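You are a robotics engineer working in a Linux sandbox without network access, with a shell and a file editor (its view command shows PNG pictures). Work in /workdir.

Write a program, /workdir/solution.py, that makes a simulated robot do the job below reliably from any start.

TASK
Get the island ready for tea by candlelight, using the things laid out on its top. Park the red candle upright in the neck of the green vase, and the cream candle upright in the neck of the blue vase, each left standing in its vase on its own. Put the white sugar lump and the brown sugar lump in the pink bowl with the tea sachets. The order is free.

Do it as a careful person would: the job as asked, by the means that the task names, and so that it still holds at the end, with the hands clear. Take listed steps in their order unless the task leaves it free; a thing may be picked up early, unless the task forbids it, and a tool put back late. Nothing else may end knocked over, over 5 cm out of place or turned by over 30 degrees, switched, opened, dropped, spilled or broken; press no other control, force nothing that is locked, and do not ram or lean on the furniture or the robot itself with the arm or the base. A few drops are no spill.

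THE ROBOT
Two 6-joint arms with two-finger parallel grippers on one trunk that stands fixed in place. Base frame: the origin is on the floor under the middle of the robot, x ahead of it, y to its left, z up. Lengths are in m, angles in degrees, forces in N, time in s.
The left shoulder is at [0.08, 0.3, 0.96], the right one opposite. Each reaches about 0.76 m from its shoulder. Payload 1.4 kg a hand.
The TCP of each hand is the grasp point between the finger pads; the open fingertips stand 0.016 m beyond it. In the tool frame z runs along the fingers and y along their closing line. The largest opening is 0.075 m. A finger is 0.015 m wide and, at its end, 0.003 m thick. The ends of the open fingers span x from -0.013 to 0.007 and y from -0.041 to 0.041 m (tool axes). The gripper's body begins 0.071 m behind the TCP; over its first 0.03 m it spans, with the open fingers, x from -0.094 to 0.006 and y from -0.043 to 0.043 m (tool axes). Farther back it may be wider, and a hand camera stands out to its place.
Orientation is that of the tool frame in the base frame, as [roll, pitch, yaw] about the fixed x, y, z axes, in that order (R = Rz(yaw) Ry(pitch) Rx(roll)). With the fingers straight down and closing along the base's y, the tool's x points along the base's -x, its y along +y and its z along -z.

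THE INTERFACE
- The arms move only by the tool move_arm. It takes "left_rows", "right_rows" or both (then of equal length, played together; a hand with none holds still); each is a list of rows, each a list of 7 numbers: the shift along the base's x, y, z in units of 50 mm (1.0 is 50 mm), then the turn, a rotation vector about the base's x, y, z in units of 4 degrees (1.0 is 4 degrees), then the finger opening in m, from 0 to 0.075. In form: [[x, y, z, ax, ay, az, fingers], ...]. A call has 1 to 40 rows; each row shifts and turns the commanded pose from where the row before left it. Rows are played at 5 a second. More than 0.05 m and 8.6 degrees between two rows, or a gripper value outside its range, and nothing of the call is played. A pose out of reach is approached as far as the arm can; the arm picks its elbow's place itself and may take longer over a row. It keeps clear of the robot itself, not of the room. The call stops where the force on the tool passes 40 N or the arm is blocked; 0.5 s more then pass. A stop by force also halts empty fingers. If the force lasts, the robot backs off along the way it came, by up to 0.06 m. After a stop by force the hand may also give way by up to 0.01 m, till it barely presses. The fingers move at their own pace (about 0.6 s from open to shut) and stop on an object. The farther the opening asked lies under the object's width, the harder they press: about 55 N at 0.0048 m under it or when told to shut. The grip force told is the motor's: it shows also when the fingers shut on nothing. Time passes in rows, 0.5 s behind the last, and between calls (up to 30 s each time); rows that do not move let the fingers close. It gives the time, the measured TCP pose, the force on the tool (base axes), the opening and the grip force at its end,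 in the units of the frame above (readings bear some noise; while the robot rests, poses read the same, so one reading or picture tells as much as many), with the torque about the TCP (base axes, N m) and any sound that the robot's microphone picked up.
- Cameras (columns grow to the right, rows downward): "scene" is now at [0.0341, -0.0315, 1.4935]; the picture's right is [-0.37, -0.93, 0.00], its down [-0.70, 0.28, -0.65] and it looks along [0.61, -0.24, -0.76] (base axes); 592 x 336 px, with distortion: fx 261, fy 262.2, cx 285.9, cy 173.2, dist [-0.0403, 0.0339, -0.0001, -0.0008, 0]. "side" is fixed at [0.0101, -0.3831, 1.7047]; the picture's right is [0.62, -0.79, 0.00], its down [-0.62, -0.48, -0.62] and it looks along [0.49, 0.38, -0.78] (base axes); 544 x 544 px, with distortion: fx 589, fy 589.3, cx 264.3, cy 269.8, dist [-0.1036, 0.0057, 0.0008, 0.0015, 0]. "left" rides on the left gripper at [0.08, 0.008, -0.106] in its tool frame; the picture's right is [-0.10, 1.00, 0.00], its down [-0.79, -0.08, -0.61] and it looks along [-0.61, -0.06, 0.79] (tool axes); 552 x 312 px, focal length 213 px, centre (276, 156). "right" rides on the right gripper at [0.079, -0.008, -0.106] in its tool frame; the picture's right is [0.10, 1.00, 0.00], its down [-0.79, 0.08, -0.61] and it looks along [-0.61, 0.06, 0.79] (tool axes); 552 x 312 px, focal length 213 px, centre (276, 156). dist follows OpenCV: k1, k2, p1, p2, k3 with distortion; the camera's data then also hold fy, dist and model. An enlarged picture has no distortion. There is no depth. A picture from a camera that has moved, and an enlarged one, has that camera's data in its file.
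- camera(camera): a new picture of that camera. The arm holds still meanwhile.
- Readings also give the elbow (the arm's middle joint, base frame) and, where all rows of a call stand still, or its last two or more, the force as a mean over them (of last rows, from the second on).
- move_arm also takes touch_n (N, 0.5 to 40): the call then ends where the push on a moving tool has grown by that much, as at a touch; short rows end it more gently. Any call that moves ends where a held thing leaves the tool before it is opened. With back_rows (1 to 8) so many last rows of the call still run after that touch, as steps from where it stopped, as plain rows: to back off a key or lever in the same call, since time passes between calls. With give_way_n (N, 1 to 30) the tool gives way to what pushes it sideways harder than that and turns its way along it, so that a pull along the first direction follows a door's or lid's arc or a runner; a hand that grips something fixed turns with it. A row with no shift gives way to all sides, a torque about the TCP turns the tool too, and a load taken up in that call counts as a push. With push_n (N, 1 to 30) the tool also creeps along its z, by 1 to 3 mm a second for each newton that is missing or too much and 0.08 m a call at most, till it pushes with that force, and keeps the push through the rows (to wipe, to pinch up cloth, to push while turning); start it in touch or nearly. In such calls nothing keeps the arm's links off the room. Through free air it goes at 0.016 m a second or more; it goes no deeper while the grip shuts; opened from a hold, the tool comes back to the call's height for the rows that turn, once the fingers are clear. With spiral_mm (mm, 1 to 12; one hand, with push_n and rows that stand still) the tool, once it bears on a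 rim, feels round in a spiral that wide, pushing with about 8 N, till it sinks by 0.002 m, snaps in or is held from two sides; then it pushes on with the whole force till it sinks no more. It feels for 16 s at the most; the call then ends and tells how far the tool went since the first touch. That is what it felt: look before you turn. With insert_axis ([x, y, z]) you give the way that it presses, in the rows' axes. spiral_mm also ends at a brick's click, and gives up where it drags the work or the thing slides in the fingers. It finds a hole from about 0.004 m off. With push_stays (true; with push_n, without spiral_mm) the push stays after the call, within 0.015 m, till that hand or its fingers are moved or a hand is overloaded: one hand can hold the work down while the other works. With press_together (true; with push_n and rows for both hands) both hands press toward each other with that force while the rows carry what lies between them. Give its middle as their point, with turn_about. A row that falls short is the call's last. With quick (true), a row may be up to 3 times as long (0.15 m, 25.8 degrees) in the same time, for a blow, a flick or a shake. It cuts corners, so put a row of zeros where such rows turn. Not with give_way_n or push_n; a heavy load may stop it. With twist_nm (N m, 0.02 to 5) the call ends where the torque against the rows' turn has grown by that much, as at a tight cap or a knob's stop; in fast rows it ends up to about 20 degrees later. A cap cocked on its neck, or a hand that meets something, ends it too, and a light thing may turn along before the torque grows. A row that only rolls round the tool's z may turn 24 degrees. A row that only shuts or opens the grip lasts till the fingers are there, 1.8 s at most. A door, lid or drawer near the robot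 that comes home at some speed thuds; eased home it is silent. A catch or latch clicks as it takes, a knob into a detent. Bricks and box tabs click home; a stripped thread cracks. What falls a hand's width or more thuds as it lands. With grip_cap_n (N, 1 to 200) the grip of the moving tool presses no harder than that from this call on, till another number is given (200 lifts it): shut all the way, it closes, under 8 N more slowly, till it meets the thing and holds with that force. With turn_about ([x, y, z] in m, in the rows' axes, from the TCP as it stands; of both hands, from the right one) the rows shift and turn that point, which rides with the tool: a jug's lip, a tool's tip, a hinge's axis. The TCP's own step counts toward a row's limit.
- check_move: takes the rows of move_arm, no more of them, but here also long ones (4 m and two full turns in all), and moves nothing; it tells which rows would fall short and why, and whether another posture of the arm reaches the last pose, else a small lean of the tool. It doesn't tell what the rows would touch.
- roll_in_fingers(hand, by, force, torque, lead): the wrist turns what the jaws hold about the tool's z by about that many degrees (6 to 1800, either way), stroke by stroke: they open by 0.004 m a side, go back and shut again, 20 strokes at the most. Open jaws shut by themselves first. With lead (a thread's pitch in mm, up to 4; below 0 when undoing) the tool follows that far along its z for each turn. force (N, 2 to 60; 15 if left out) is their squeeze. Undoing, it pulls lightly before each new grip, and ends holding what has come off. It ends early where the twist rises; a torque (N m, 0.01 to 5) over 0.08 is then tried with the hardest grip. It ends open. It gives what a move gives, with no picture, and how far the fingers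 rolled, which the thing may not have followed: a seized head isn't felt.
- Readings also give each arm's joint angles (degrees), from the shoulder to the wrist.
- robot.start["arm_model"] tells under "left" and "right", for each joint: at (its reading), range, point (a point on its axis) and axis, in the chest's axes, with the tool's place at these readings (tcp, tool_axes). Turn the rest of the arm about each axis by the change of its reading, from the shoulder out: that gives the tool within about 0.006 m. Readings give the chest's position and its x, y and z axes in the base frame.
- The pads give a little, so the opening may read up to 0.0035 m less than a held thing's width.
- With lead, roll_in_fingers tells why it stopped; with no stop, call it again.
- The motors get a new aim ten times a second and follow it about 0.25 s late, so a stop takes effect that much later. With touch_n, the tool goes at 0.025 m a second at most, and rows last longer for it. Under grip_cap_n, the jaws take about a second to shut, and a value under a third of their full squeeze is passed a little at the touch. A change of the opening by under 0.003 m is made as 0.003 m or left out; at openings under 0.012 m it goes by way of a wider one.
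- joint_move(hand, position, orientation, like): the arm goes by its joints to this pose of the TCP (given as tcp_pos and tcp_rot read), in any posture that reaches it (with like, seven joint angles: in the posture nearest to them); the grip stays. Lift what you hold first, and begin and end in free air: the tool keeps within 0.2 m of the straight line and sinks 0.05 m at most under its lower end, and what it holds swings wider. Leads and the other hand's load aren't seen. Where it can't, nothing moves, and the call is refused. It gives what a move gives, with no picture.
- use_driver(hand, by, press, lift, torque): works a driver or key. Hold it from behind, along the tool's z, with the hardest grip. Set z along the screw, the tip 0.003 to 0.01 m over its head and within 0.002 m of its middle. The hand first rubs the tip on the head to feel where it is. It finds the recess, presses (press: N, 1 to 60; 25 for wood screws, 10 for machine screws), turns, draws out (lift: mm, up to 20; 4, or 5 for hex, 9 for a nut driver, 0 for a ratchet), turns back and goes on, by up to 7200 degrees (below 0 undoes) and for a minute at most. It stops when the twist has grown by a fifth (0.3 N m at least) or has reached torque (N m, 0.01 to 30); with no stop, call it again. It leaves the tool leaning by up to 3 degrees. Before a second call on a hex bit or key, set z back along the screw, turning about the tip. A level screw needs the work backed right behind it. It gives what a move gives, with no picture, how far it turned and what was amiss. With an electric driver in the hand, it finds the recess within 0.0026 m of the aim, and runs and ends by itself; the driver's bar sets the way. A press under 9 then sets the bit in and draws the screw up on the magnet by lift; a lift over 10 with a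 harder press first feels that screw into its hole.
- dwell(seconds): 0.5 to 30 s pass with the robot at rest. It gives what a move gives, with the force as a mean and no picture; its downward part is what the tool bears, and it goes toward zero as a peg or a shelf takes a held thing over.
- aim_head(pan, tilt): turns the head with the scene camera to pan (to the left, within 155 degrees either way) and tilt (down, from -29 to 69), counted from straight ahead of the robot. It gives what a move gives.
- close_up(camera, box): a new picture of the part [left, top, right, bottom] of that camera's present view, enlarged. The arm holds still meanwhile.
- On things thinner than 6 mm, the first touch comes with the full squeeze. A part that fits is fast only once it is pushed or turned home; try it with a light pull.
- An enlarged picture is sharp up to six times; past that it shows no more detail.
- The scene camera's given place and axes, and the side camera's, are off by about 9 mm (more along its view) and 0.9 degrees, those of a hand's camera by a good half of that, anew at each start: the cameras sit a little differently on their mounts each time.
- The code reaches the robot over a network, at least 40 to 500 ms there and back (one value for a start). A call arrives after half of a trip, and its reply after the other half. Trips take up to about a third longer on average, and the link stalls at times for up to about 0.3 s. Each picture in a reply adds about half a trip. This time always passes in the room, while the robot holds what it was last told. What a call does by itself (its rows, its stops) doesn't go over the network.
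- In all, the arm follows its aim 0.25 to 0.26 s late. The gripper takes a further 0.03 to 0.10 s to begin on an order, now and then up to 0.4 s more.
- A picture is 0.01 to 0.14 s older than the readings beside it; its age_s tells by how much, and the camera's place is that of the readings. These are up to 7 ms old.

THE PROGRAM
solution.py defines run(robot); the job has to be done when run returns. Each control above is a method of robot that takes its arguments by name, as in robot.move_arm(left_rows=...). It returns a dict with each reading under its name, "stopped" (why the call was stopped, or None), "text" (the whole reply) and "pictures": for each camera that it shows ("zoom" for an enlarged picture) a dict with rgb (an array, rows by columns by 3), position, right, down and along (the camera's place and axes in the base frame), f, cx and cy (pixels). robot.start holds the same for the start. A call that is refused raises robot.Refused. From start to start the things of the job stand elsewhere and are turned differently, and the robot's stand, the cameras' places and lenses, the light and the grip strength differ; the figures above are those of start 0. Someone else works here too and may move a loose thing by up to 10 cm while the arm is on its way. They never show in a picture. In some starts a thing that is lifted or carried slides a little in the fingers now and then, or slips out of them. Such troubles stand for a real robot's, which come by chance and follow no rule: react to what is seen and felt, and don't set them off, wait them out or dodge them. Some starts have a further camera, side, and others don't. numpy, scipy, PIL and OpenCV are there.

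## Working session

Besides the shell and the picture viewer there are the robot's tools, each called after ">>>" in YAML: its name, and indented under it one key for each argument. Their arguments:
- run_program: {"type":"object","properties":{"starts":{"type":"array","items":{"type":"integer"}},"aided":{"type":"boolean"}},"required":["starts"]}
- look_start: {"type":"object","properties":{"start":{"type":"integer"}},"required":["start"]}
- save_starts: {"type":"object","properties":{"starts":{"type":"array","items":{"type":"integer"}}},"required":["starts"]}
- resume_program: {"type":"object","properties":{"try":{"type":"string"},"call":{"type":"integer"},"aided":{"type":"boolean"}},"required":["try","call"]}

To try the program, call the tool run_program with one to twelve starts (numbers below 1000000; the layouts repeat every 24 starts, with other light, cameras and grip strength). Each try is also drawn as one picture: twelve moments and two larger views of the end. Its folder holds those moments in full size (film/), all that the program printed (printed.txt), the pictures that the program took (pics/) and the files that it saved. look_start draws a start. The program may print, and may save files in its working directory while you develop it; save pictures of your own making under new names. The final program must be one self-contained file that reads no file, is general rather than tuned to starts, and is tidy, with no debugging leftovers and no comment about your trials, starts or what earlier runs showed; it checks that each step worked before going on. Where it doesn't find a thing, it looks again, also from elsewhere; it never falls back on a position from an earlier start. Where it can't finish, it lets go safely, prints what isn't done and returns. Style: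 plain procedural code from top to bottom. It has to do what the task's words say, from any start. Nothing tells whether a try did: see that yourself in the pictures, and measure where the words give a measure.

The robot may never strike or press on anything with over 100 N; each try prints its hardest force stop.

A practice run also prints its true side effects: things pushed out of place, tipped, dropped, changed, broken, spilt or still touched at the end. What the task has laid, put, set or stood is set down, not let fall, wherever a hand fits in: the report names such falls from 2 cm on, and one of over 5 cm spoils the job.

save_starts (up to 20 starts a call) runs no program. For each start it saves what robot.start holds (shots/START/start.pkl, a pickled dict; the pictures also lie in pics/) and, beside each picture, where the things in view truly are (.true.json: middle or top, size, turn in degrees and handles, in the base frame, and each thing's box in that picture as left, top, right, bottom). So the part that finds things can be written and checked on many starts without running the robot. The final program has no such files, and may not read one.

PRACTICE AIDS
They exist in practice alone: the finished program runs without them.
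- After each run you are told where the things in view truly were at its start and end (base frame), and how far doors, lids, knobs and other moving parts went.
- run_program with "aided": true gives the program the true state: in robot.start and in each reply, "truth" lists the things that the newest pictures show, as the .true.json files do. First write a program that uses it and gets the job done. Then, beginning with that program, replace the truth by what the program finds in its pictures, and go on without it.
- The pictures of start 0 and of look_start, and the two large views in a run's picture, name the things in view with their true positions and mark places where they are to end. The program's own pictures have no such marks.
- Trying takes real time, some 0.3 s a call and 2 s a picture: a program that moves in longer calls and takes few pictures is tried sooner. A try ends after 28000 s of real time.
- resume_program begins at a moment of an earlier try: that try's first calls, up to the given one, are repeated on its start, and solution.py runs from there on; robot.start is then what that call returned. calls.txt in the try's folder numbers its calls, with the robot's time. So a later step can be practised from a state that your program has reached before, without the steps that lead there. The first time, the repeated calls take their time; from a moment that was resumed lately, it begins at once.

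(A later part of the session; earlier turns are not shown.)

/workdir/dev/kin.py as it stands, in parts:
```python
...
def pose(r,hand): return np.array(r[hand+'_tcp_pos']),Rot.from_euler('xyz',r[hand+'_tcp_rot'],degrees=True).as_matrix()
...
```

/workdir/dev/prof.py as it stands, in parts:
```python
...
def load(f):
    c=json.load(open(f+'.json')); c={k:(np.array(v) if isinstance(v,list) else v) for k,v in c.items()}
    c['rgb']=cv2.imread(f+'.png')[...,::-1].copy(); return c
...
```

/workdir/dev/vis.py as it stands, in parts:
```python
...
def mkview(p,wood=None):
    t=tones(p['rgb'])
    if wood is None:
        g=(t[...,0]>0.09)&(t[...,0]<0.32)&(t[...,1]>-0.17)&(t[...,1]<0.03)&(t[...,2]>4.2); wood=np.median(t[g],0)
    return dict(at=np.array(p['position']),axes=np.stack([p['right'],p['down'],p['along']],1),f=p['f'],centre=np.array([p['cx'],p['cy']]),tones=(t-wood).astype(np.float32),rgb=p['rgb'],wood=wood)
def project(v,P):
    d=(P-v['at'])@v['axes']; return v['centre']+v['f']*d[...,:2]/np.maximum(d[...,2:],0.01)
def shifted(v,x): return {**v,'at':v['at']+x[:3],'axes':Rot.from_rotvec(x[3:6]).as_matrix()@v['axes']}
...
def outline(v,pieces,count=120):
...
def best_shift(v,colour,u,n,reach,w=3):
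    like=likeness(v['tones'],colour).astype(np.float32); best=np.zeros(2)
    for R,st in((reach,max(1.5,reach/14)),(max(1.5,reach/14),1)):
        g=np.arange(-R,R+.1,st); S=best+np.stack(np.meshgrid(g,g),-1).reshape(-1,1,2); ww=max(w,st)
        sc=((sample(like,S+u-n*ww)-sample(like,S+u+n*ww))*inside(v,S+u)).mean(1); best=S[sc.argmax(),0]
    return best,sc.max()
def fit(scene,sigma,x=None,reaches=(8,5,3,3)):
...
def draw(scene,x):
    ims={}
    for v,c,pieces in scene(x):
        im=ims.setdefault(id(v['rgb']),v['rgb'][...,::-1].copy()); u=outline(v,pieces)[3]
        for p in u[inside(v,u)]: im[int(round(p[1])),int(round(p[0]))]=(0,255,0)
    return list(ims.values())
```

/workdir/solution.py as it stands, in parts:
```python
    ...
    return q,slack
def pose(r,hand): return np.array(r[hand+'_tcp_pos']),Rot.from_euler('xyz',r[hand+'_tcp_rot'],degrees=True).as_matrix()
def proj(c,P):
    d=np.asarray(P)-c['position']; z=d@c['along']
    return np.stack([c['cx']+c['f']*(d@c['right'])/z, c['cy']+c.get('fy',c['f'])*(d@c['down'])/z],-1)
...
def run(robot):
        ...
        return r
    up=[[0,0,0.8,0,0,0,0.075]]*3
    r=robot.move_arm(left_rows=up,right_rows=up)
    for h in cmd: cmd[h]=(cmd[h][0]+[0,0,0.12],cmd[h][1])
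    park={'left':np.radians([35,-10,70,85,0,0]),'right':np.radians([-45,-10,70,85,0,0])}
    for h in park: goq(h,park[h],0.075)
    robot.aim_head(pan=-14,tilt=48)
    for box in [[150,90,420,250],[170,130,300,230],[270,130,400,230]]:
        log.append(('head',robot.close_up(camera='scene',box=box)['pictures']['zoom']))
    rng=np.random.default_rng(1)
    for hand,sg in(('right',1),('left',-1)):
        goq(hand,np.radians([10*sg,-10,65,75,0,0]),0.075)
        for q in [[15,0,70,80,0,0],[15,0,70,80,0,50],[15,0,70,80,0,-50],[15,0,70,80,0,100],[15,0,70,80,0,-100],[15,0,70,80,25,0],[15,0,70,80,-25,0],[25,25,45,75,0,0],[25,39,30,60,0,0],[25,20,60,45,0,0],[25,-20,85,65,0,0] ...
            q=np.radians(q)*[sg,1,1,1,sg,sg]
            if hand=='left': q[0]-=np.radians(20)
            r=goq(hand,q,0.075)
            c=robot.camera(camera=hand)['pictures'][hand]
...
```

View /tmp/v/a.png

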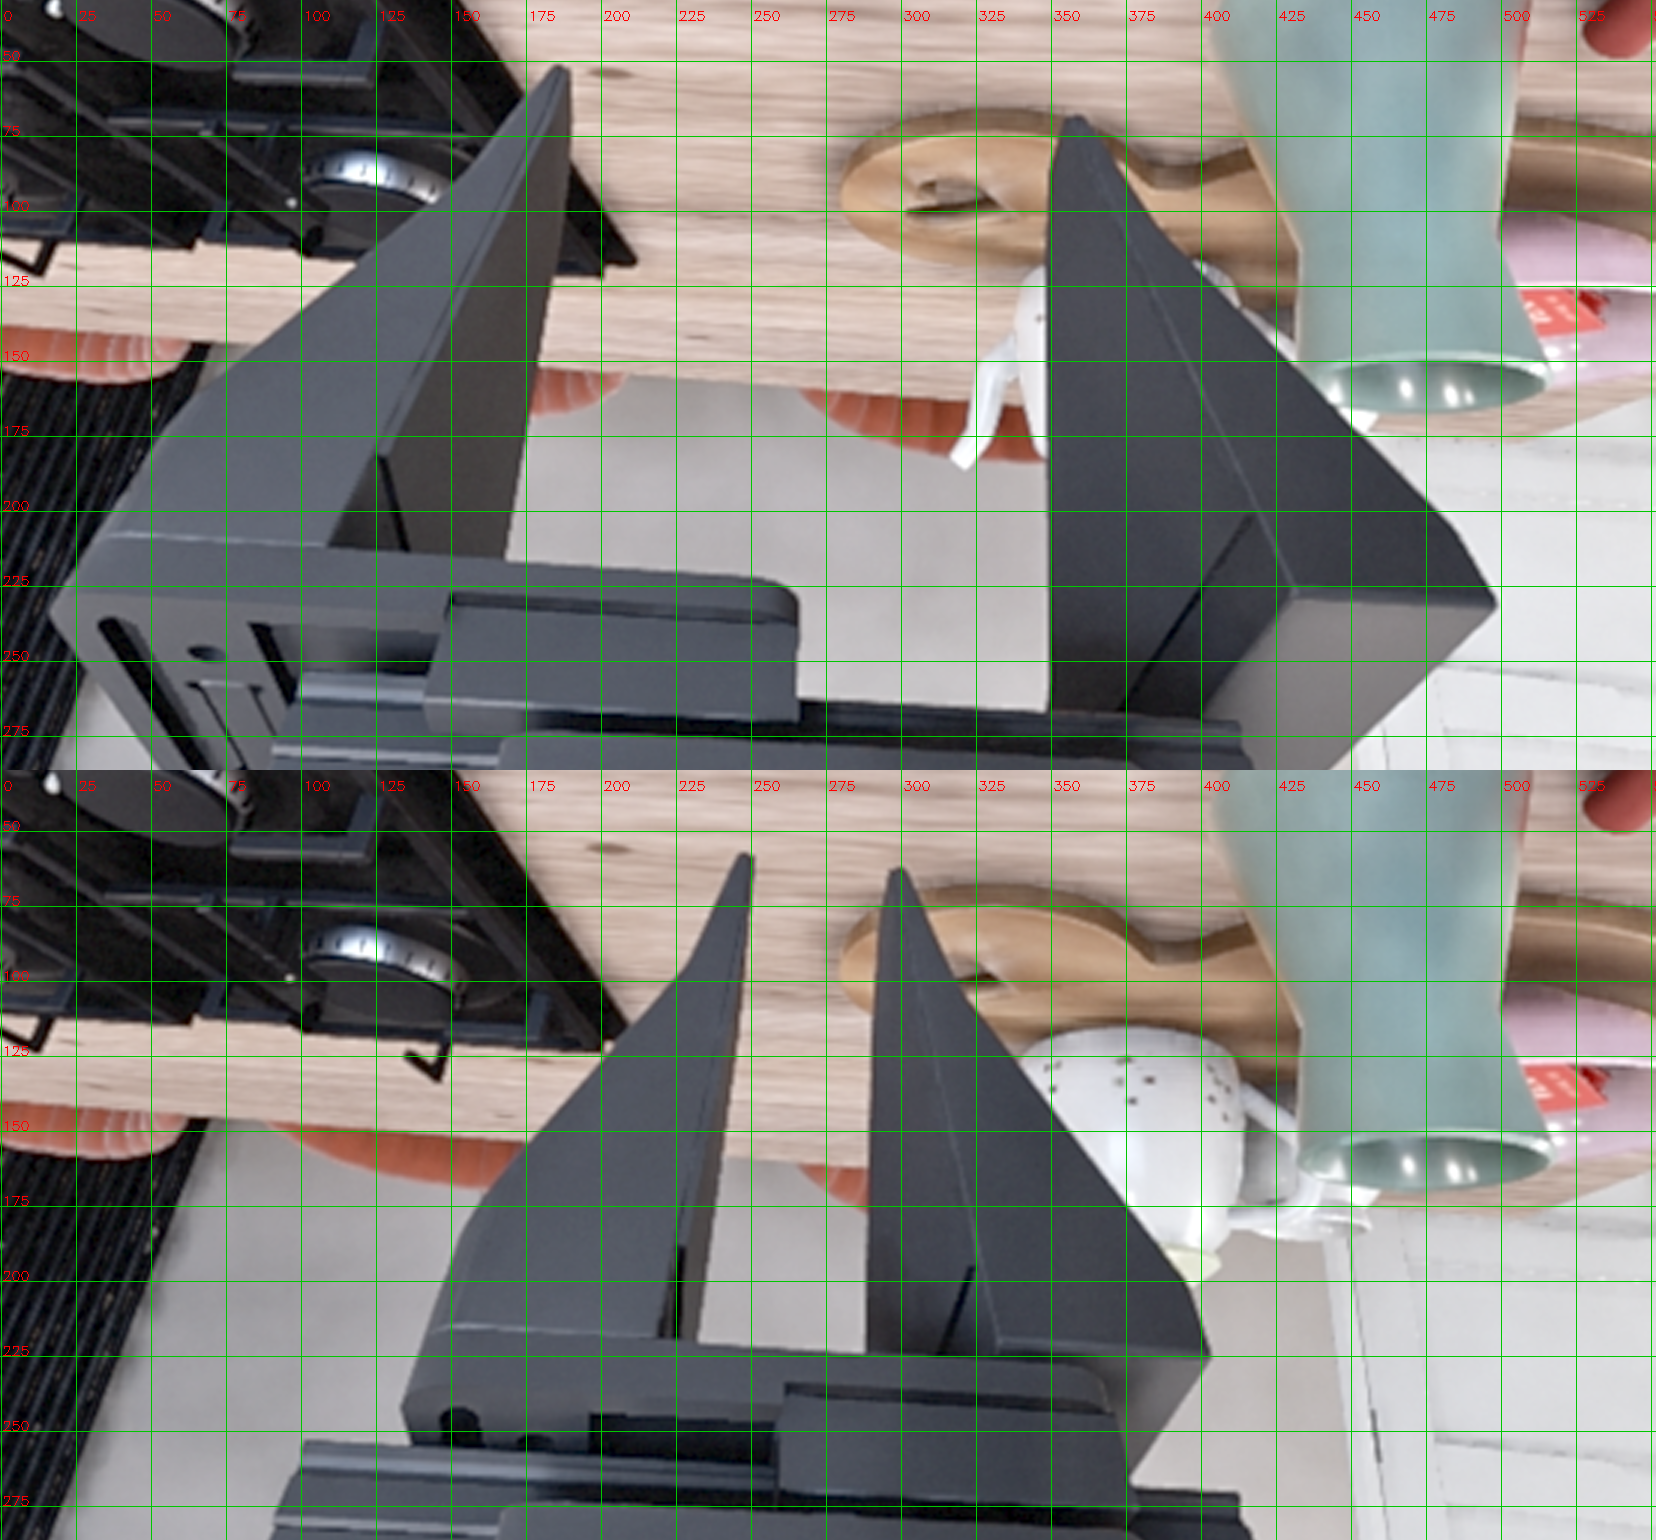

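```bash
cd /workdir; cat > dev/fing.py <<'E'
import sys,pickle; sys.path.insert(0,'dev')
from vis import *
from kin import *
np.set_printoptions(precision=1,suppress=True,linewidth=200)
def wedge(w,s,g):
    a,b,c,d=g
    return [np.array([[0.006,0,0.016],[0.006,a,0.016],[-0.005,0,0.016],[-0.005,a,0.016],[b,0,-0.012],[b,c,-0.012],[d,0,-0.012],[d,c,-0.012]])*[1,s,1]+[0,s*w/2,0]]
def toolview(p,r,h):
    v=mkview(p); P,R=pose(r,h); return {**v,'at':R.T@(v['at']-P),'axes':R.T@v['axes']}
G=np.array([0.002,0.009,0.006,-0.026]); ims=[]
for run in ['runs/005_start24','runs/005_start48','runs/005_start72']:
  log=pickle.load(open(run+'/log.pkl','rb'))
  for h in('right','left'):
    E=[e for e in log if e[0]==h]
    print('cam in tool sd',np.std([toolview(e[2],e[1],h)['at'] for e in E],0)*1000,toolview(E[0][2],E[0][1],h)['at']*1000)
    for e in E[1:5:3]:
        v=toolview(e[3],e[1],h); w=e[1][h+'_gripper_width']
        P=[];U=[]
        for s in(-1,1):
            m=wedge(w,s,G); u,n=outline(v,m)[3:]; sh,sc=best_shift(v,'dark',u,n,35,3); P.append(m[0][0]);U.append(project(v,m[0][0])+sh)
        x=least_squares(lambda x:(project(shifted(v,np.r_[x,0,0,0]),np.array(P))-U).ravel(),np.zeros(3)).x
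        scene=lambda x:[(shifted(v,np.r_[x[:3],0,0,0]),'dark',wedge(w,s,G+x[3:])) for s in(-1,1)]
        x,q=fit(scene,np.r_[[0.02]*3,[0.003]*4],np.r_[x,0,0,0,0],(8,5,3,3,3))
        print(run,h,x[:3]*1000,(G+x[3:])*1000,np.array(q)*100)
    ims.append(cv2.resize(draw(scene,x)[0][200:,120:440],None,fx=2.6,fy=2.6,interpolation=cv2.INTER_NEAREST))
cv2.imwrite('/tmp/v/a.png',np.vstack([np.hstack(ims[r*2:r*2+2]) for r in range(3)]))
E
python3 dev/fing.py
```

```text
cam in tool sd [0.7 0.6 0.3] [  79.1   -6.3 -106.9]
runs/005_start24 right [ 3.8 -0.1 -1.9] [  2.4   7.3   6.4 -25.9] [38.3 23.3]
runs/005_start24 right [ 9.   2.7 -1.6] [  0.6   8.5   6.2 -25.9] [20.8 10.8]
cam in tool sd [0.3 0.4 0.3] [  79.2    7.5 -106.7]
runs/005_start24 left [-1.8  2.6  3.4] [  2.4   5.2   8.2 -26.2] [26.7 40.8]
runs/005_start24 left [-2.3  2.2  3.8] [  2.4   5.9   7.8 -26.5] [20. 40.]
cam in tool sd [0.6 0.7 0.3] [  75.8   -6.1 -102.1]
runs/005_start48 right [ 11.   -1.7 -10.8] [  2.3   8.3   5.8 -25.7] [38.3 24.2]
runs/005_start48 right [ 17.2  -1.1 -10.6] [  2.6   7.1   3.2 -26. ] [15.8 14.2]
cam in tool sd [0.3 0.3 0.2] [  78.8    8.1 -106.6]
runs/005_start48 left [ 6.3  0.6 -7.1] [  2.4   5.6   8.  -26.2] [28.3 40.8]
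runs/005_start48 left [ 6.1 -0.9 -7.4] [  2.4   7.9   6.1 -26.5] [25.8 39.2]
cam in tool sd [0.7 0.7 0.4] [  79.4   -6.5 -106.2]
runs/005_start72 right [-9.5 -2.9 10.1] [  2.    7.9   5.4 -26. ] [40.  30.8]
runs/005_start72 right [-3.3 -0.7 10.2] [  3.2  12.4   6.4 -26. ] [21.7  9.2]
cam in tool sd [0.2 0.3 0.2] [  79.1    7.7 -106.5]
runs/005_start72 left [ 3.4 -0.8  0.1] [  2.4   7.3   6.5 -25.9] [21.7 38.3]
runs/005_start72 left [ 3.4 -1.4  1. ] [  2.1   8.2   5.8 -26.2] [15.  35.8]
```

View /tmp/v/a.png

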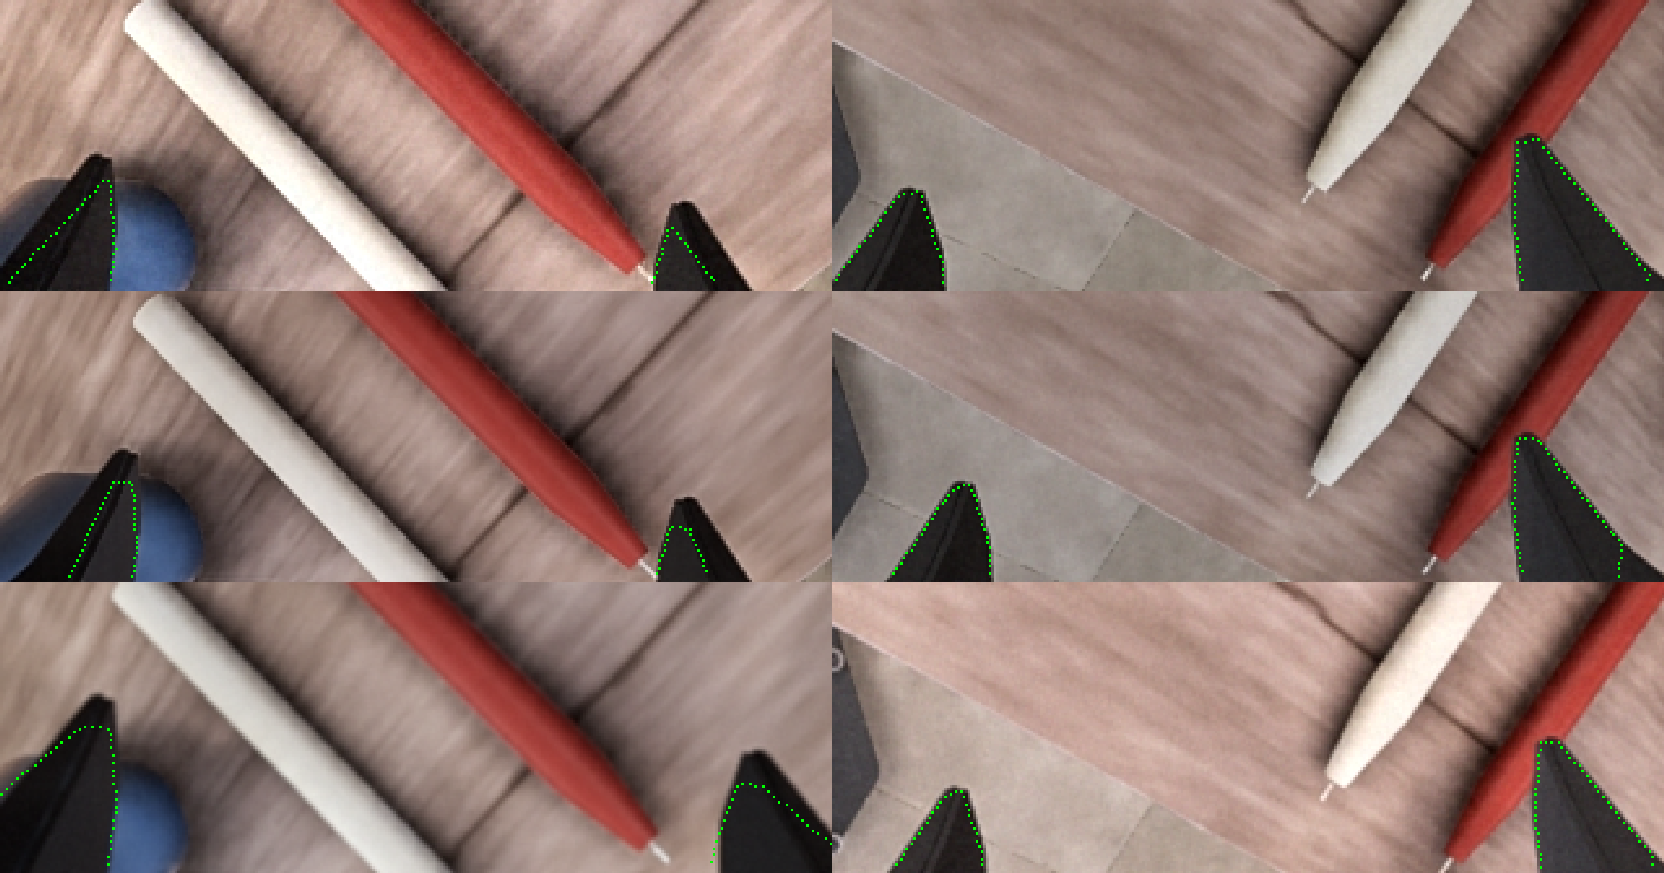

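```bash
cd /workdir
cat > main.py <<'E'
"""Stand two candles in their vases and put two sugar lumps in the tea bowl.

The things are found by colour and their known outlines are fitted to the pictures.  The same fits
calibrate the cameras and the arms' joints, so that all motion is planned on true poses.  A thing
that no hand can take straight to its goal is first laid down where one can.
"""
from types import SimpleNamespace

import cv2
import numpy as np
from scipy.spatial.transform import Rotation

DEG = np.pi / 180
UP = np.array([0.0, 0.0, 1.0])
HANDS = ("left", "right")
OTHER = {"left": "right", "right": "left"}
SIDE = {"left": 1, "right": -1}
GOALS = {"white lump": "pink bowl", "brown lump": "pink bowl",
         "red candle": "green vase", "cream candle": "blue vase"}
THINGS = ("blue vase", "green vase", "pink bowl", "red candle", "cream candle", "white lump", "brown lump")


class Setback(Exception):
    """A step did not work out; the robot has to look again and plan anew."""


# ---------------------------------------------------------------- the arms

UPPER_ARM, FOREARM, ELBOW_BEND, WRIST = 0.264, 0.2522, 13.76 * DEG, 0.0738
KNUCKLE_TO_TCP = np.array([0.0436, 0.0, 0.1666])
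LOWEST = np.array([-140, -88, 17, -88, -84, -118]) * DEG
HIGHEST = np.array([140, 118, 175, 88, 84, 118]) * DEG
PARKED = {hand: np.array([70 * SIDE[hand], -15, 75, 75, 0, 0]) * DEG for hand in HANDS}
OPEN = 0.075
LENS = {hand: np.array([0.0794, 0.0078 * SIDE[hand], -0.1068]) for hand in HANDS}


def unit(v):
    return v / np.linalg.norm(v, axis=-1, keepdims=True)


def apply(R, v):
    return (R @ np.asarray(v)[..., None])[..., 0]


def inverse(R):
    return np.swapaxes(R, -1, -2)


def turn(axis, angle):
    """Rotations about the x, y or z axis (0, 1, 2)."""
    angle = np.asarray(angle, float)
    R = np.zeros(angle.shape + (3, 3))
    i, j = (axis + 1) % 3, (axis + 2) % 3
    R[..., axis, axis] = 1
    R[..., i, i] = R[..., j, j] = np.cos(angle)
    R[..., j, i], R[..., i, j] = np.sin(angle), -np.sin(angle)
    return R


def spin(rotvec):
    return Rotation.from_rotvec(np.reshape(rotvec, (-1, 3))).as_matrix().reshape(np.shape(rotvec) + (3,))


def frame(z, x):
    """The rotation whose z axis is z and whose x axis is as near to x as can be."""
    z, x = np.broadcast_arrays(unit(z), x)
    y = unit(np.cross(z, x))
    return np.stack([np.cross(y, z), y, z], -1)


def heading(angle):
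    return turn(2, angle)[..., 0]


LENS_AXES = {hand: frame(np.array([-0.6087, -0.06 * SIDE[hand], 0.7911]), np.array([-0.098 * SIDE[hand], 0.9952, 0]))
             for hand in HANDS}


def shoulder(hand):
    return np.array([0.06, 0.3 * SIDE[hand], 0.96])


def chain(hand, q):
    """Forward kinematics: where the joints and the tool are for joint angles q."""
    plane = turn(2, q[..., 0])
    root = shoulder(hand) + 0.02 * plane[..., 0]
    elbow = root + UPPER_ARM * (plane @ turn(1, q[..., 1]))[..., 2]
    wrist = elbow + FOREARM * (plane @ turn(1, q[..., 1] + q[..., 2] - ELBOW_BEND))[..., 2]
    link = plane @ turn(1, q[..., 1:4].sum(-1))
    knuckle = wrist + WRIST * link[..., 2]
    R = link @ turn(0, q[..., 4]) @ turn(2, q[..., 5])
    return SimpleNamespace(root=root, elbow=elbow, wrist=wrist, knuckle=knuckle, link=link,
                           forearm=plane @ turn(1, q[..., 1] + q[..., 2]), p=knuckle + R @ KNUCKLE_TO_TCP, R=R)


def solve(hand, p, R):
    """Inverse kinematics.  A pose too far away gives a straight elbow, which lies outside LOWEST."""
    knuckle = p - R @ KNUCKLE_TO_TCP - shoulder(hand)
    swing = np.arctan2(knuckle[..., 1], knuckle[..., 0])
    local = turn(2, -swing) @ R
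    pitch = np.arctan2(local[..., 0, 2], local[..., 2, 2])
    out = np.hypot(knuckle[..., 0], knuckle[..., 1]) - 0.02 - WRIST * np.sin(pitch)
    high = knuckle[..., 2] - WRIST * np.cos(pitch)
    bend = np.arccos(np.clip((out ** 2 + high ** 2 - UPPER_ARM ** 2 - FOREARM ** 2) / (2 * UPPER_ARM * FOREARM), -1, 1))
    lift = np.arctan2(out, high) - np.arctan2(FOREARM * np.sin(bend), UPPER_ARM + FOREARM * np.cos(bend))
    wrist = (pitch - lift - bend - ELBOW_BEND + np.pi) % (2 * np.pi) - np.pi
    return np.stack([swing, lift, bend + ELBOW_BEND, wrist, -np.arcsin(np.clip(local[..., 1, 2], -1, 1)),
                     np.arctan2(local[..., 1, 0], local[..., 1, 1])], -1)


def finger_balls():
    """Balls (x, y, z, radius) that fill the finger on the tool's +y side, y counted from its pad."""
    balls = []
    for z, back, thick in [(0.0145, -0.006, 0.003), (0.005, -0.013, 0.004), (-0.006, -0.022, 0.006),
                           (-0.018, -0.031, 0.009), (-0.031, -0.044, 0.013), (-0.044, -0.061, 0.018),
                           (-0.058, -0.094, 0.022)]:
        front, r = 0.007 - 0.04 * z, thick / 2
        balls += [(x, r, z, r) for x in np.linspace(back + r, front - r, 2 + int((front - back) / 0.028))]
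    return np.array(balls)


FINGER = finger_balls()
PALM = np.array([(x, y, -0.079, 0.017) for x in (-0.08, -0.044, -0.008) for y in (-0.032, 0, 0.032)]
                + [(-0.0436, 0, z, 0.032) for z in (-0.105, -0.14)] + [(-0.08, 0, -0.1, 0.018)]
                + [(x, 0, -0.117, 0.01) for x in (0.0, 0.02, 0.04, 0.06)])


def arm_balls(hand, q, width):
    """Balls that cover the hand and the forearm, fingers first: centres (..., n, 3) and radii (n)."""
    arm = chain(hand, q)
    finger = FINGER + [0, width / 2, 0, 0]
    tool = np.vstack([finger, finger * [1, -1, 1, 1], PALM, [0.088, 0.009 * SIDE[hand], -0.117, 0.02]])
    link = np.array([(0, 0, 0, 0.04), (-0.06, 0, 0, 0.038), (-0.045, 0, -0.045, 0.036), (0, 0, -WRIST, 0.044)])
    forearm = np.array([(0, 0, -back, 0.04) for back in (0.05, 0.1, 0.15, 0.2)] + [(0.04, 0, -0.245, 0.065)])
    parts = [(arm.p, arm.R, tool), (arm.knuckle, arm.link, link), (arm.wrist, arm.forearm, forearm)]
    return (np.concatenate([p[..., None, :] + balls[:, :3] @ inverse(R) for p, R, balls in parts], -2),
            np.concatenate([balls[:, 3] for _, _, balls in parts]))


# ---------------------------------------------------------------- the things

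TABLE = 0.91
VASE_PROFILE = np.array([(0, 0.03), (0.0485, 0.045), (0.113, 0.0227), (0.161, 0.0296)])
VASE_FLOOR, VASE_RIM = 0.004, 0.161
BOWL_RADIUS, BOWL_RIM, SACHET_TOP, TRAY_TOP = 0.084, 0.0725, 0.054, 0.016
CANDLE_FOOT, CANDLE_TAPER, CANDLE_TIP = -0.1065, 0.077, 0.108
THICKNESS = {"candle": 0.02, "lump": 0.016}
RESTING = {"vase": 0.0, "bowl": 0.0, "candle": 0.01, "lump": 0.007}


def lathe(profile):
    """Points on a body of revolution about z, from its (height, radius) pairs."""
    ring = heading(np.linspace(0, 2 * np.pi, 48, endpoint=False))
    return np.concatenate([radius * ring + height * UP for height, radius in profile])


# Each shape is a list of convex pieces.  A candle's x axis runs from its foot to its wick.
SHAPES = {"vase": [lathe(VASE_PROFILE[:3]), lathe(VASE_PROFILE[2:])],
          "bowl": [lathe([(0.039, 0.067), (BOWL_RIM, BOWL_RADIUS)])],
          "candle": [lathe([(CANDLE_FOOT, 0.01), (CANDLE_TAPER, 0.01), (CANDLE_TIP, 0.005)])[:, [2, 0, 1]]],
          "lump": [np.array([(x, y, z) for x in (-0.0076, 0.0076) for y in (-0.0076, 0.0076) for z in (-0.0068, 0.0068)])]}
LOAD_BALLS = {"candle": np.array([(x, 0, 0, 0.011) for x in np.linspace(-0.1, 0.105, 11)]),
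              "lump": np.array([(0, 0, 0, 0.01)])}
FINGERTIP = np.array([(x, y, z) for z, back, front, thick in [(0.016, -0.005, 0.006, 0.0024), (-0.012, -0.026, 0.007, 0.0066)]
                      for x in (back, front) for y in (0, thick)])


def kind(name):
    return name.split()[1]


def shape_of(w, name):
    if kind(name) == "fingers":
        tip = FINGERTIP + [0, w.width[name.split()[0]] / 2, 0]
        return [tip, tip * [1, -1, 1]]
    return SHAPES[kind(name)]


def segment_gap(P, a, b):
    along = np.clip((P - a) @ (b - a) / ((b - a) @ (b - a)), 0, 1)
    return np.linalg.norm(P - a - along[..., None] * (b - a), axis=-1)


def column_gap(beside, above):
    return np.hypot(np.maximum(beside, 0), np.maximum(above, 0)) + np.minimum(np.maximum(beside, above), 0)


def gap_to(w, name, P):
    """Distance from points P to the surface of a thing; the bowl counts with its sachets and its tray."""
    p, R = thing_pose(w, name)
    if kind(name) == "lump":
        return np.linalg.norm(P - p, axis=-1) - 0.011
    if kind(name) == "candle":
        return segment_gap(P, p - 0.099 * R[:, 0], p + 0.105 * R[:, 0]) - 0.01
    r, h = np.hypot(P[..., 0] - p[0], P[..., 1] - p[1]), P[..., 2] - p[2]
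    if kind(name) == "vase":
        return column_gap(r - np.interp(h, *VASE_PROFILE.T), h - VASE_RIM)
    wall = segment_gap(np.stack([r, h], -1), np.array([0.066, 0.04]), np.array([BOWL_RADIUS - 0.002, BOWL_RIM - 0.002]))
    return np.minimum(wall - 0.002, np.minimum(column_gap(r - 0.06, h - SACHET_TOP), column_gap(r - 0.125, h - TRAY_TOP)))


# ---------------------------------------------------------------- what the robot believes
# One Gaussian holds it all, six numbers a slot: the errors of the cameras' mounts, the joints' fixed
# offsets and their play, and the pose of each thing (in the tool's frame while it is held).

SLOT = {name: slice(6 * k, 6 * k + 6) for k, name in enumerate(
    ["scene mount"] + [f"{hand} {part}" for hand in HANDS for part in ("mount", "offset", "play")] + list(THINGS))}
PLAY = 0.35 * DEG


def new_world(robot):
    size = 6 * len(SLOT)
    w = SimpleNamespace(robot=robot, x=np.zeros(size), cov=np.zeros((size, size)), turned={}, holder={}, read={},
                        width={}, wood={}, head=None, room=None, placed=set(), random=np.random.default_rng(0))
    reset_slot(w, "scene mount", 0, [0.008, 0.008, 0.016] + [0.8 * DEG] * 3)
    for hand in HANDS:
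        reset_slot(w, hand + " mount", 0, [0.004, 0.004, 0.01] + [0.5 * DEG] * 3)
        reset_slot(w, hand + " offset", 0, np.array([1.5, 1.2, 1.5, 2.5, 2.5, 2.5]) * DEG)
        reset_slot(w, hand + " play", 0, [PLAY] * 6)
    take_readings(w, robot.start)
    return w


def reset_slot(w, name, mean, spread):
    slot = SLOT[name]
    w.x[slot] = mean
    w.cov[slot, :] = w.cov[:, slot] = 0
    w.cov[slot, slot] = np.diag(np.square(spread))


def loosen(w, name, spread):
    w.cov[SLOT[name], SLOT[name]] += np.diag(np.square(spread))


def believe(w, name, p, R, spread, holder=None):
    reset_slot(w, name, np.r_[p, 0, 0, 0], spread)
    w.turned[name], w.holder[name] = R, holder


def believe_on_table(w, name, xy, yaw, spread, yaw_spread):
    turnable = kind(name) in THICKNESS
    believe(w, name, [xy[0], xy[1], TABLE + RESTING[kind(name)]], turn(2, yaw),
            [spread, spread, 0.0003, 0, 0, yaw_spread * turnable])


def forget(w, name):
    w.turned.pop(name, None)
    w.holder.pop(name, None)
    w.placed.discard(name)


def set_joint_reading(w, hand, q):
    """Take a new joint reading; the farther the arm has moved, the less is known of its play and its load."""
    moved = np.linalg.norm(q - w.read.get(hand, q))
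    slot, keep = SLOT[hand + " play"], np.exp(-moved / 0.6)
    w.x[slot] *= keep
    w.cov[slot, :] *= keep
    w.cov[:, slot] *= keep
    loosen(w, hand + " play", [PLAY * np.sqrt(1 - keep ** 2)] * 6)
    if load_of(w, hand):
        loosen(w, load_of(w, hand), np.sqrt(1 - keep) * np.array([0.002, 0.0002, 0.002, 0.4 * DEG, 2.5 * DEG, 0.4 * DEG]))
    w.read[hand] = q


def take_readings(w, reply):
    for hand in HANDS:
        R = Rotation.from_euler("xyz", reply[hand + "_tcp_rot"], degrees=True).as_matrix()
        set_joint_reading(w, hand, solve(hand, np.array(reply[hand + "_tcp_pos"]), R))
        w.width[hand] = reply[hand + "_gripper_width"]


def load_of(w, hand):
    return next((name for name, holder in w.holder.items() if holder == hand), None)


def joint_error(w, hand, x=None):
    x = w.x if x is None else x
    return x[..., SLOT[hand + " offset"]] + x[..., SLOT[hand + " play"]]


def joints(w, hand, x=None):
    return w.read[hand] + joint_error(w, hand, x)


def own_pose(w, name, x=None):
    """A thing's pose in the frame that carries it: the base's, or the tool's while it is held."""
    slot = (w.x if x is None else x)[..., SLOT[name]]
    return slot[..., :3].copy(), spin(slot[..., 3:]) @ w.turned[name]


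def thing_pose(w, name, x=None):
    hand = name.split()[0] if kind(name) == "fingers" else w.holder[name]
    if hand is None:
        return own_pose(w, name, x)
    arm = chain(hand, joints(w, hand, x))
    if kind(name) == "fingers":
        return arm.p, arm.R
    p, R = own_pose(w, name, x)
    return arm.p + apply(arm.R, p), arm.R @ R


def place_of(w, name):
    return thing_pose(w, name)[0]


def points_of(w, name):
    p, R = thing_pose(w, name)
    return p + np.concatenate(shape_of(w, name)) @ R.T


def camera_pose(w, view, x=None):
    if view.camera == "scene":
        at, axes = view.at, view.axes
    else:
        arm = chain(view.camera, joints(w, view.camera, x))
        at, axes = arm.p + arm.R @ LENS[view.camera], arm.R @ LENS_AXES[view.camera]
    mount = (w.x if x is None else x)[..., SLOT[view.camera + " mount"]]
    return at + apply(axes, mount[..., :3]), axes @ spin(mount[..., 3:])


# ---------------------------------------------------------------- pictures

USUAL_WOOD = np.array([0.19, -0.07, 4.85])


def tones_of(rgb):
    """Log red/green, log blue/green and log brightness."""
    logs = np.log(cv2.GaussianBlur(rgb.astype(np.float32), (0, 0), 0.8) + 8)
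    return np.stack([logs[..., 0] - logs[..., 1], logs[..., 2] - logs[..., 1], logs.mean(-1)], -1)


def ramp(value, zero, one):
    return np.clip((value - zero) / (one - zero), 0, 1)


def likeness(tones, colour):
    """How much pixels look like a colour, from 0 to 1; their tones are counted from those of the table top."""
    a, b, light = tones[..., 0], tones[..., 1], tones[..., 2]
    if colour == "red":
        return ramp(a, 0.2, 0.45) * ramp(a + b, 0.1, 0.3)
    if colour == "blue":
        return ramp(a, -0.15, -0.3) * ramp(b - a, 0.45, 0.6) * ramp(b, 0.15, 0.26)
    if colour == "green":
        return ramp(a, -0.19, -0.27) * ramp(b + 0.5 * a, 0.06, -0.02)
    if colour == "pink":
        glaze = ramp(a + 2 * b, 0.06, 0.14) * ramp(b, 0, 0.06) * ramp(light, -0.7, -0.4) * ramp(a, -0.21, -0.15)
        return np.maximum(glaze, ramp(a, 0.45, 0.6))
    if colour == "brown":
        return ramp(b + 0.3 * a, -0.09, -0.19) * ramp(a, -0.05, 0.05)
    if colour == "wood":
        return ramp(abs(a + b), 0.12, 0.07) * ramp(abs(a), 0.17, 0.11) * ramp(light, -1.1, -0.8)
    if colour == "black":
        return ramp(light, -0.55, -0.95) * ramp(a, 0.2, 0.05)
    return ramp(a, -0.04, -0.1) * ramp(a, -0.33, -0.26) * ramp(b, 0.26, 0.18) * ramp(light, -0.15, 0.25)


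def colour_of(name):
    return "black" if kind(name) == "fingers" else name.split()[0]


def view_of(camera, picture):
    return SimpleNamespace(camera=camera, at=np.array(picture["position"]), f=picture["f"],
                           axes=frame(np.array(picture["along"]), np.array(picture["right"])),
                           centre=np.array([picture["cx"], picture["cy"]]), size=np.array(picture["rgb"].shape[1::-1]))


def project(w, view, P, x=None):
    at, axes = camera_pose(w, view, x)
    local = (P - at[..., None, :]) @ axes
    return view.centre + view.f * local[..., :2] / np.maximum(local[..., 2:], 0.01)


def unproject(w, view, pixels, height):
    """Where the rays through some pixels meet a level plane; far away for rays that point upward."""
    at, axes = camera_pose(w, view)
    rays = np.concatenate([(pixels - view.centre) / view.f, np.ones(pixels.shape[:-1] + (1,))], -1) @ axes.T
    return at + rays * (height - at[2]) / np.minimum(rays[..., 2:], -1e-3)


def in_view(view, pixels, border=4):
    return ((pixels > border) & (pixels < view.size - 1 - border)).all(-1)


def sample(image, pixels):
    flat = pixels.reshape(len(pixels), -1, 2).astype(np.float32)
    values = cv2.remap(image, flat[..., 0], flat[..., 1], cv2.INTER_LINEAR, borderMode=cv2.BORDER_REPLICATE)
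    return values.reshape(pixels.shape[:-1] + image.shape[2:])


def wide_view(w, camera):
    return w.head if camera == "scene" else view_of(camera, w.robot.start["pictures"][camera])


def take_picture(w, camera, points=None, margin=8):
    """A picture of all that the camera sees, or enlarged to the given points and a margin in pixels."""
    wide = wide_view(w, camera)
    low, high = np.zeros(2), wide.size
    if points is not None:
        pixels = np.clip(project(w, wide, points), 0, wide.size)
        half = wide.size * np.clip(((np.ptp(pixels, axis=0) / 2 + margin) / wide.size).max(), 1 / 12, 1 / 2)
        middle = np.clip((pixels.min(0) + pixels.max(0)) / 2, half, wide.size - half)
        low, high = middle - half, middle + half
    box = [int(round(v)) for v in (*low, *high)]
    picture = w.robot.close_up(camera=camera, box=box)["pictures"]["zoom"]
    view = view_of(camera, picture)
    if camera != "scene":
        R = view.axes @ LENS_AXES[camera].T
        set_joint_reading(w, camera, solve(camera, view.at - R @ LENS[camera], R))
    tones = tones_of(picture["rgb"])
    view.tones = (tones - wood_tones(w, view, tones)).astype(np.float32)
    return view


def wood_tones(w, view, tones):
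    """The table top's tones in this camera, which stand in for a white balance."""
    pixels = np.stack(np.meshgrid(np.arange(0, view.size[0], 4), np.arange(0, view.size[1], 4)), -1).reshape(-1, 2)
    spots, found = unproject(w, view, pixels, TABLE), tones[pixels[:, 1], pixels[:, 0]]
    last = w.wood.get(view.camera, USUAL_WOOD)
    change = found - last
    woody = (abs(change[:, :2]) < 0.11).all(1) & (abs(change[:, 2]) < 0.7) & (abs(change[:, 0] + change[:, 1]) < 0.12)
    woody &= room_at(w, spots) > 0.02 if w.room is not None else (np.hypot(spots[:, 0] - 0.65, 0.6 * spots[:, 1]) < 0.3)
    if woody.mean() > 0.04:
        w.wood[view.camera] = np.median(found[woody], 0)
    return w.wood.get(view.camera, USUAL_WOOD)


def aim_head(w, pan, tilt):
    take_readings(w, w.robot.aim_head(pan=float(pan), tilt=float(tilt)))
    w.head = view_of("scene", w.robot.camera(camera="scene")["pictures"]["scene"])


MAP_ORIGIN, MAP_STEP, MAP_CELLS = np.array([0.1, -1.0]), 0.005, (200, 400)


def map_table(w):
    """Map how far each spot of bare table top lies from the edge, the hob, the tray and all else."""
    view = take_picture(w, "scene")
    cells = np.stack(np.meshgrid(*map(np.arange, MAP_CELLS), indexing="ij"), -1)
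    spots = np.concatenate([MAP_ORIGIN + MAP_STEP * cells, np.full(MAP_CELLS + (1,), TABLE)], -1)
    pixels = project(w, view, spots)
    bare = likeness(sample(view.tones, pixels), "wood") * in_view(view, pixels)
    for name in GOALS:
        if name in w.turned:
            bare[gap_to(w, name, spots + 0.005 * UP) < 0.022] = 1
    bare = (cv2.GaussianBlur(bare.astype(np.float32), (0, 0), 2) > 0.5).astype(np.uint8)
    w.room = cv2.distanceTransform(np.pad(bare, 1), cv2.DIST_L2, 5)[1:-1, 1:-1] * MAP_STEP


def room_at(w, P):
    cell = np.clip(np.round((P[..., :2] - MAP_ORIGIN) / MAP_STEP), 0, np.array(MAP_CELLS) - 1).astype(int)
    return w.room[cell[..., 0], cell[..., 1]]


# ---------------------------------------------------------------- fitting outlines to pictures

def outline(w, view, name, x):
    """Points along a thing's outline: where they are on the thing, in the picture, and the outward normals."""
    p, R = thing_pose(w, name, x)
    pieces = shape_of(w, name)
    flats = [project(w, view, p + piece @ R.T, x).astype(np.float32) for piece in pieces]
    hulls = [cv2.convexHull(flat, returnPoints=False)[:, 0] for flat in flats]
    depths = [(p + piece @ R.T - camera_pose(w, view, x)[0]) @ camera_pose(w, view, x)[1][:, 2] for piece in pieces]
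    parts = []
    for k, (piece, flat, first, depth) in enumerate(zip(pieces, flats, hulls, depths)):
        second = np.roll(first, -1)
        lengths = np.linalg.norm(flat[second] - flat[first], axis=1) + 1e-6
        passed = np.r_[0, np.cumsum(lengths)]
        steps = np.linspace(0, passed[-1], int(np.clip(passed[-1] / 3, 40, 200)), endpoint=False)
        edge = np.searchsorted(passed, steps, "right") - 1
        i, j, share = first[edge], second[edge], (steps - passed[edge]) / lengths[edge]
        pixels = flat[i] + (flat[j] - flat[i]) * share[:, None]
        normals = (flat[j] - flat[i])[:, ::-1] * [1, -1] / lengths[edge, None]
        normals *= np.sign(((pixels - flat[first].mean(0)) * normals).sum(1))[:, None]
        keep = np.minimum(depth[i], depth[j]) > 0.02
        for m in range(len(pieces)):
            if m != k:
                keep &= [cv2.pointPolygonTest(flats[m][hulls[m]], (float(u), float(v)), True) < -1 for u, v in pixels]
        share = share * depth[i] / np.maximum(share * depth[i] + (1 - share) * depth[j], 1e-6)
        parts.append([a[keep] for a in (piece[i] + (piece[j] - piece[i]) * share[:, None], pixels, normals)])
    return [np.concatenate(a) for a in zip(*parts)]


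def hidden(w, eye, P, things, arms):
    """Which of the points P are hidden from an eye by the named things or by the arms, given as {hand: joints}."""
    distance = np.linalg.norm(eye - P, axis=-1, keepdims=True)
    toward = (eye - P) / distance
    ray = P[..., None, :] + toward[..., None, :] * np.minimum(np.arange(0.008, 0.45, 0.011), distance)[..., None]
    covered = np.zeros(toward.shape[:-1], bool)
    for name in things:
        covered |= (gap_to(w, name, ray) < 0.001).any(-1)
    for hand, q in arms.items():
        centres, radii = arm_balls(hand, q, w.width[hand])
        arm = chain(hand, q)
        centres, radii = np.vstack([centres, np.linspace(arm.root, arm.elbow, 5)]), np.r_[radii, [0.055] * 5]
        offset = centres - P[..., None, :]
        along = np.clip((offset * toward[..., None, :]).sum(-1), 0, distance)
        covered |= (np.linalg.norm(offset - along[..., None] * toward[..., None, :], axis=-1) < 1.1 * radii + 0.003).any(-1)
    return covered


def visible_outline(w, view, name, x):
    """The part of the outline that nothing known is in front of, and its share of the whole."""
    local, pixels, normals = outline(w, view, name, x)
    keep = in_view(view, pixels)
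    if kind(name) == "fingers":
        keep &= local[:, 2] > -0.011
    elif keep.any():
        p, R = thing_pose(w, name, x)
        others = [other for other in w.turned if other != name and (kind(name), kind(other)) != ("bowl", "lump")]
        arms = {hand: joints(w, hand, x) for hand in HANDS if hand != view.camera}
        keep[keep] = ~hidden(w, camera_pose(w, view, x)[0], p + local[keep] @ R.T, others, arms)
    return local[keep], pixels[keep], normals[keep], keep.mean() if len(keep) else 0.0


def contrast(view, like, pixels, normals, gap):
    """How much more the inside of an outline looks like the thing than the outside does."""
    return ((sample(like, pixels - gap * normals) - sample(like, pixels + gap * normals)) * in_view(view, pixels)).mean(-1)


def best_shift(view, name, pixels, normals, reach):
    like = likeness(view.tones, colour_of(name))
    like = like.astype(np.float32)
    best, step = np.zeros(2), max(1.0, reach / 16)
    for span, step in ((reach, step), (step, step / 3)):
        axis = np.arange(-span, span + step / 2, step)
        shifts = best + np.stack(np.meshgrid(axis, axis), -1).reshape(-1, 2)
        scores = contrast(view, like, shifts[:, None] + pixels, normals, max(2.5, step))
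        best = shifts[np.argmax(scores - 0.03 * (np.linalg.norm(shifts, axis=1) / reach) ** 2)]
    return best, scores.max()


def find_edges(view, name, pixels, normals, reach):
    """Seek the thing's edge along each normal: the offsets, which were found, and which lie against black."""
    offsets = np.arange(-reach - 4, reach + 4.1, 0.5)
    track = pixels[:, None] + offsets[:, None] * normals[:, None]
    tones = sample(view.tones, track)
    total = np.cumsum(likeness(tones, colour_of(name)), 1)
    drop = np.clip((2 * total[:, 8:-8] - total[:, :-16] - total[:, 16:]) / 8, 0, 1)
    slope = np.linalg.norm((tones[:, 9:-7] - tones[:, 7:-9]) * [1, 1, 0.35], axis=-1)
    black = (likeness(tones[:, 16:], "black") > 0.6) & (kind(name) != "fingers")
    strength = drop ** 2 * slope * in_view(view, track[:, 8:-8]) * ~black
    rows, peak = np.arange(len(pixels)), strength.argmax(1)
    near = np.clip(peak[:, None] + np.arange(-2, 3), 0, strength.shape[1] - 1)
    weights = strength[rows[:, None], near] ** 2 + 1e-12
    found = (drop[rows, peak] > 0.25) & (strength[rows, peak] > 0.0015)
    return (offsets[8:-8][near] * weights).sum(1) / weights.sum(1), found, black[:, black.shape[1] // 2]


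def pixel_slopes(w, view, name, local, x):
    """Pixels of points on a thing, and their derivatives by the state."""
    states = x + 1e-5 * np.vstack([np.zeros(len(x)), np.eye(len(x))])
    p, R = thing_pose(w, name, states)
    pixels = project(w, view, p[:, None] + local @ inverse(R), states)
    return pixels[0], np.moveaxis(pixels[1:] - pixels[0], 0, -1) / 1e-5


def pixels_per_mm(w, view, name):
    return 0.001 * view.f / np.linalg.norm(place_of(w, name) - camera_pose(w, view)[0])


def fuse(w, x, marks):
    """One step of an iterated Kalman update from marks: (derivatives, misfits, their covariance)."""
    information, pull = np.zeros_like(w.cov), np.zeros_like(x)
    for slopes, misfit, noise in marks:
        weighted = np.linalg.solve(noise, slopes).T
        information += weighted @ slopes
        pull += weighted @ (misfit + slopes @ (x - w.x))
    cov = np.linalg.solve(np.eye(len(x)) + w.cov @ information, w.cov)
    return w.x + cov @ pull, (cov + cov.T) / 2


def match(w, view, names):
    """Fit the named things to a picture.  Gives the new state, its covariance and, for each thing
    that should be in sight, the share of its outline that was found."""
    x, cov, marks, quality, reach = w.x, w.cov, [], {}, 4.0
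    for name in names:
        local, pixels, normals, share = visible_outline(w, view, name, x)
        if len(local) < 12 or share < 0.15:
            continue
        quality[name] = 0.0
        slopes = pixel_slopes(w, view, name, local, x)[1].mean(0)
        doubt = np.sqrt(np.linalg.eigvalsh(slopes @ cov @ slopes.T).max())
        shift, score = best_shift(view, name, pixels, normals, min(3 * doubt + 3, 120))
        if score > 0.15:
            marks.append((slopes, shift - slopes @ (x - w.x) * 0 + slopes @ (x - w.x), np.eye(2) * (1.5 + 0.1 * doubt) ** 2))
            x, cov = fuse(w, w.x, marks)
    for name in quality:
        slopes = pixel_slopes(w, view, name, visible_outline(w, view, name, w.x)[0][::4], x)[1]
        reach = max(reach, 2 * np.sqrt(np.einsum("nij,jk,nik->n", slopes, cov, slopes).max(initial=0)))
    reach = min(reach, 20.0)
    for reach in np.round(2 * np.geomspace(reach, 3.0, 5)) / 2:
        marks = []
        for name in quality:
            local, pixels, normals, _ = visible_outline(w, view, name, x)
            if len(local) < 6:
                quality[name] = 0.0
                continue
            offsets, found, black = find_edges(view, name, pixels, normals, reach)
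            scale = pixels_per_mm(w, view, name)
            close = found & (abs(offsets) < 1.3 + 0.5 * scale)
            quality[name] = close.sum() / max((close | ~black).sum(), 12)
            if found.sum() >= 6:
                normals, offsets = normals[found], offsets[found]
                slopes = np.einsum("ni,nij->nj", normals, pixel_slopes(w, view, name, local[found], x)[1])
                error = np.hypot(0.5, 0.25 * scale)
                robust = (2 * error) ** 2 * (1 + (offsets / max(1.5 * error, reach / 2.5)) ** 2) ** 2
                marks.append((slopes, offsets, np.diag(robust) + error ** 2 * (1 + 0.5 * normals @ normals.T)))
        x, cov = fuse(w, x, marks)
    return x, cov, quality


def observe(w, view, names, least=0.45):
    """Learn from the things that a picture shows as expected.  Gives those, and the ones that are missing."""
    names, missing = [name for name in names if name in w.turned or kind(name) == "fingers"], []
    while True:
        x, cov, quality = match(w, view, names)
        worst = min(quality, key=quality.get, default=None)
        if worst is None or quality[worst] >= least:
            w.x, w.cov = x, cov
            return list(quality), missing
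        names.remove(worst)
        missing.append(worst)
E
```

```text
(no output)
```

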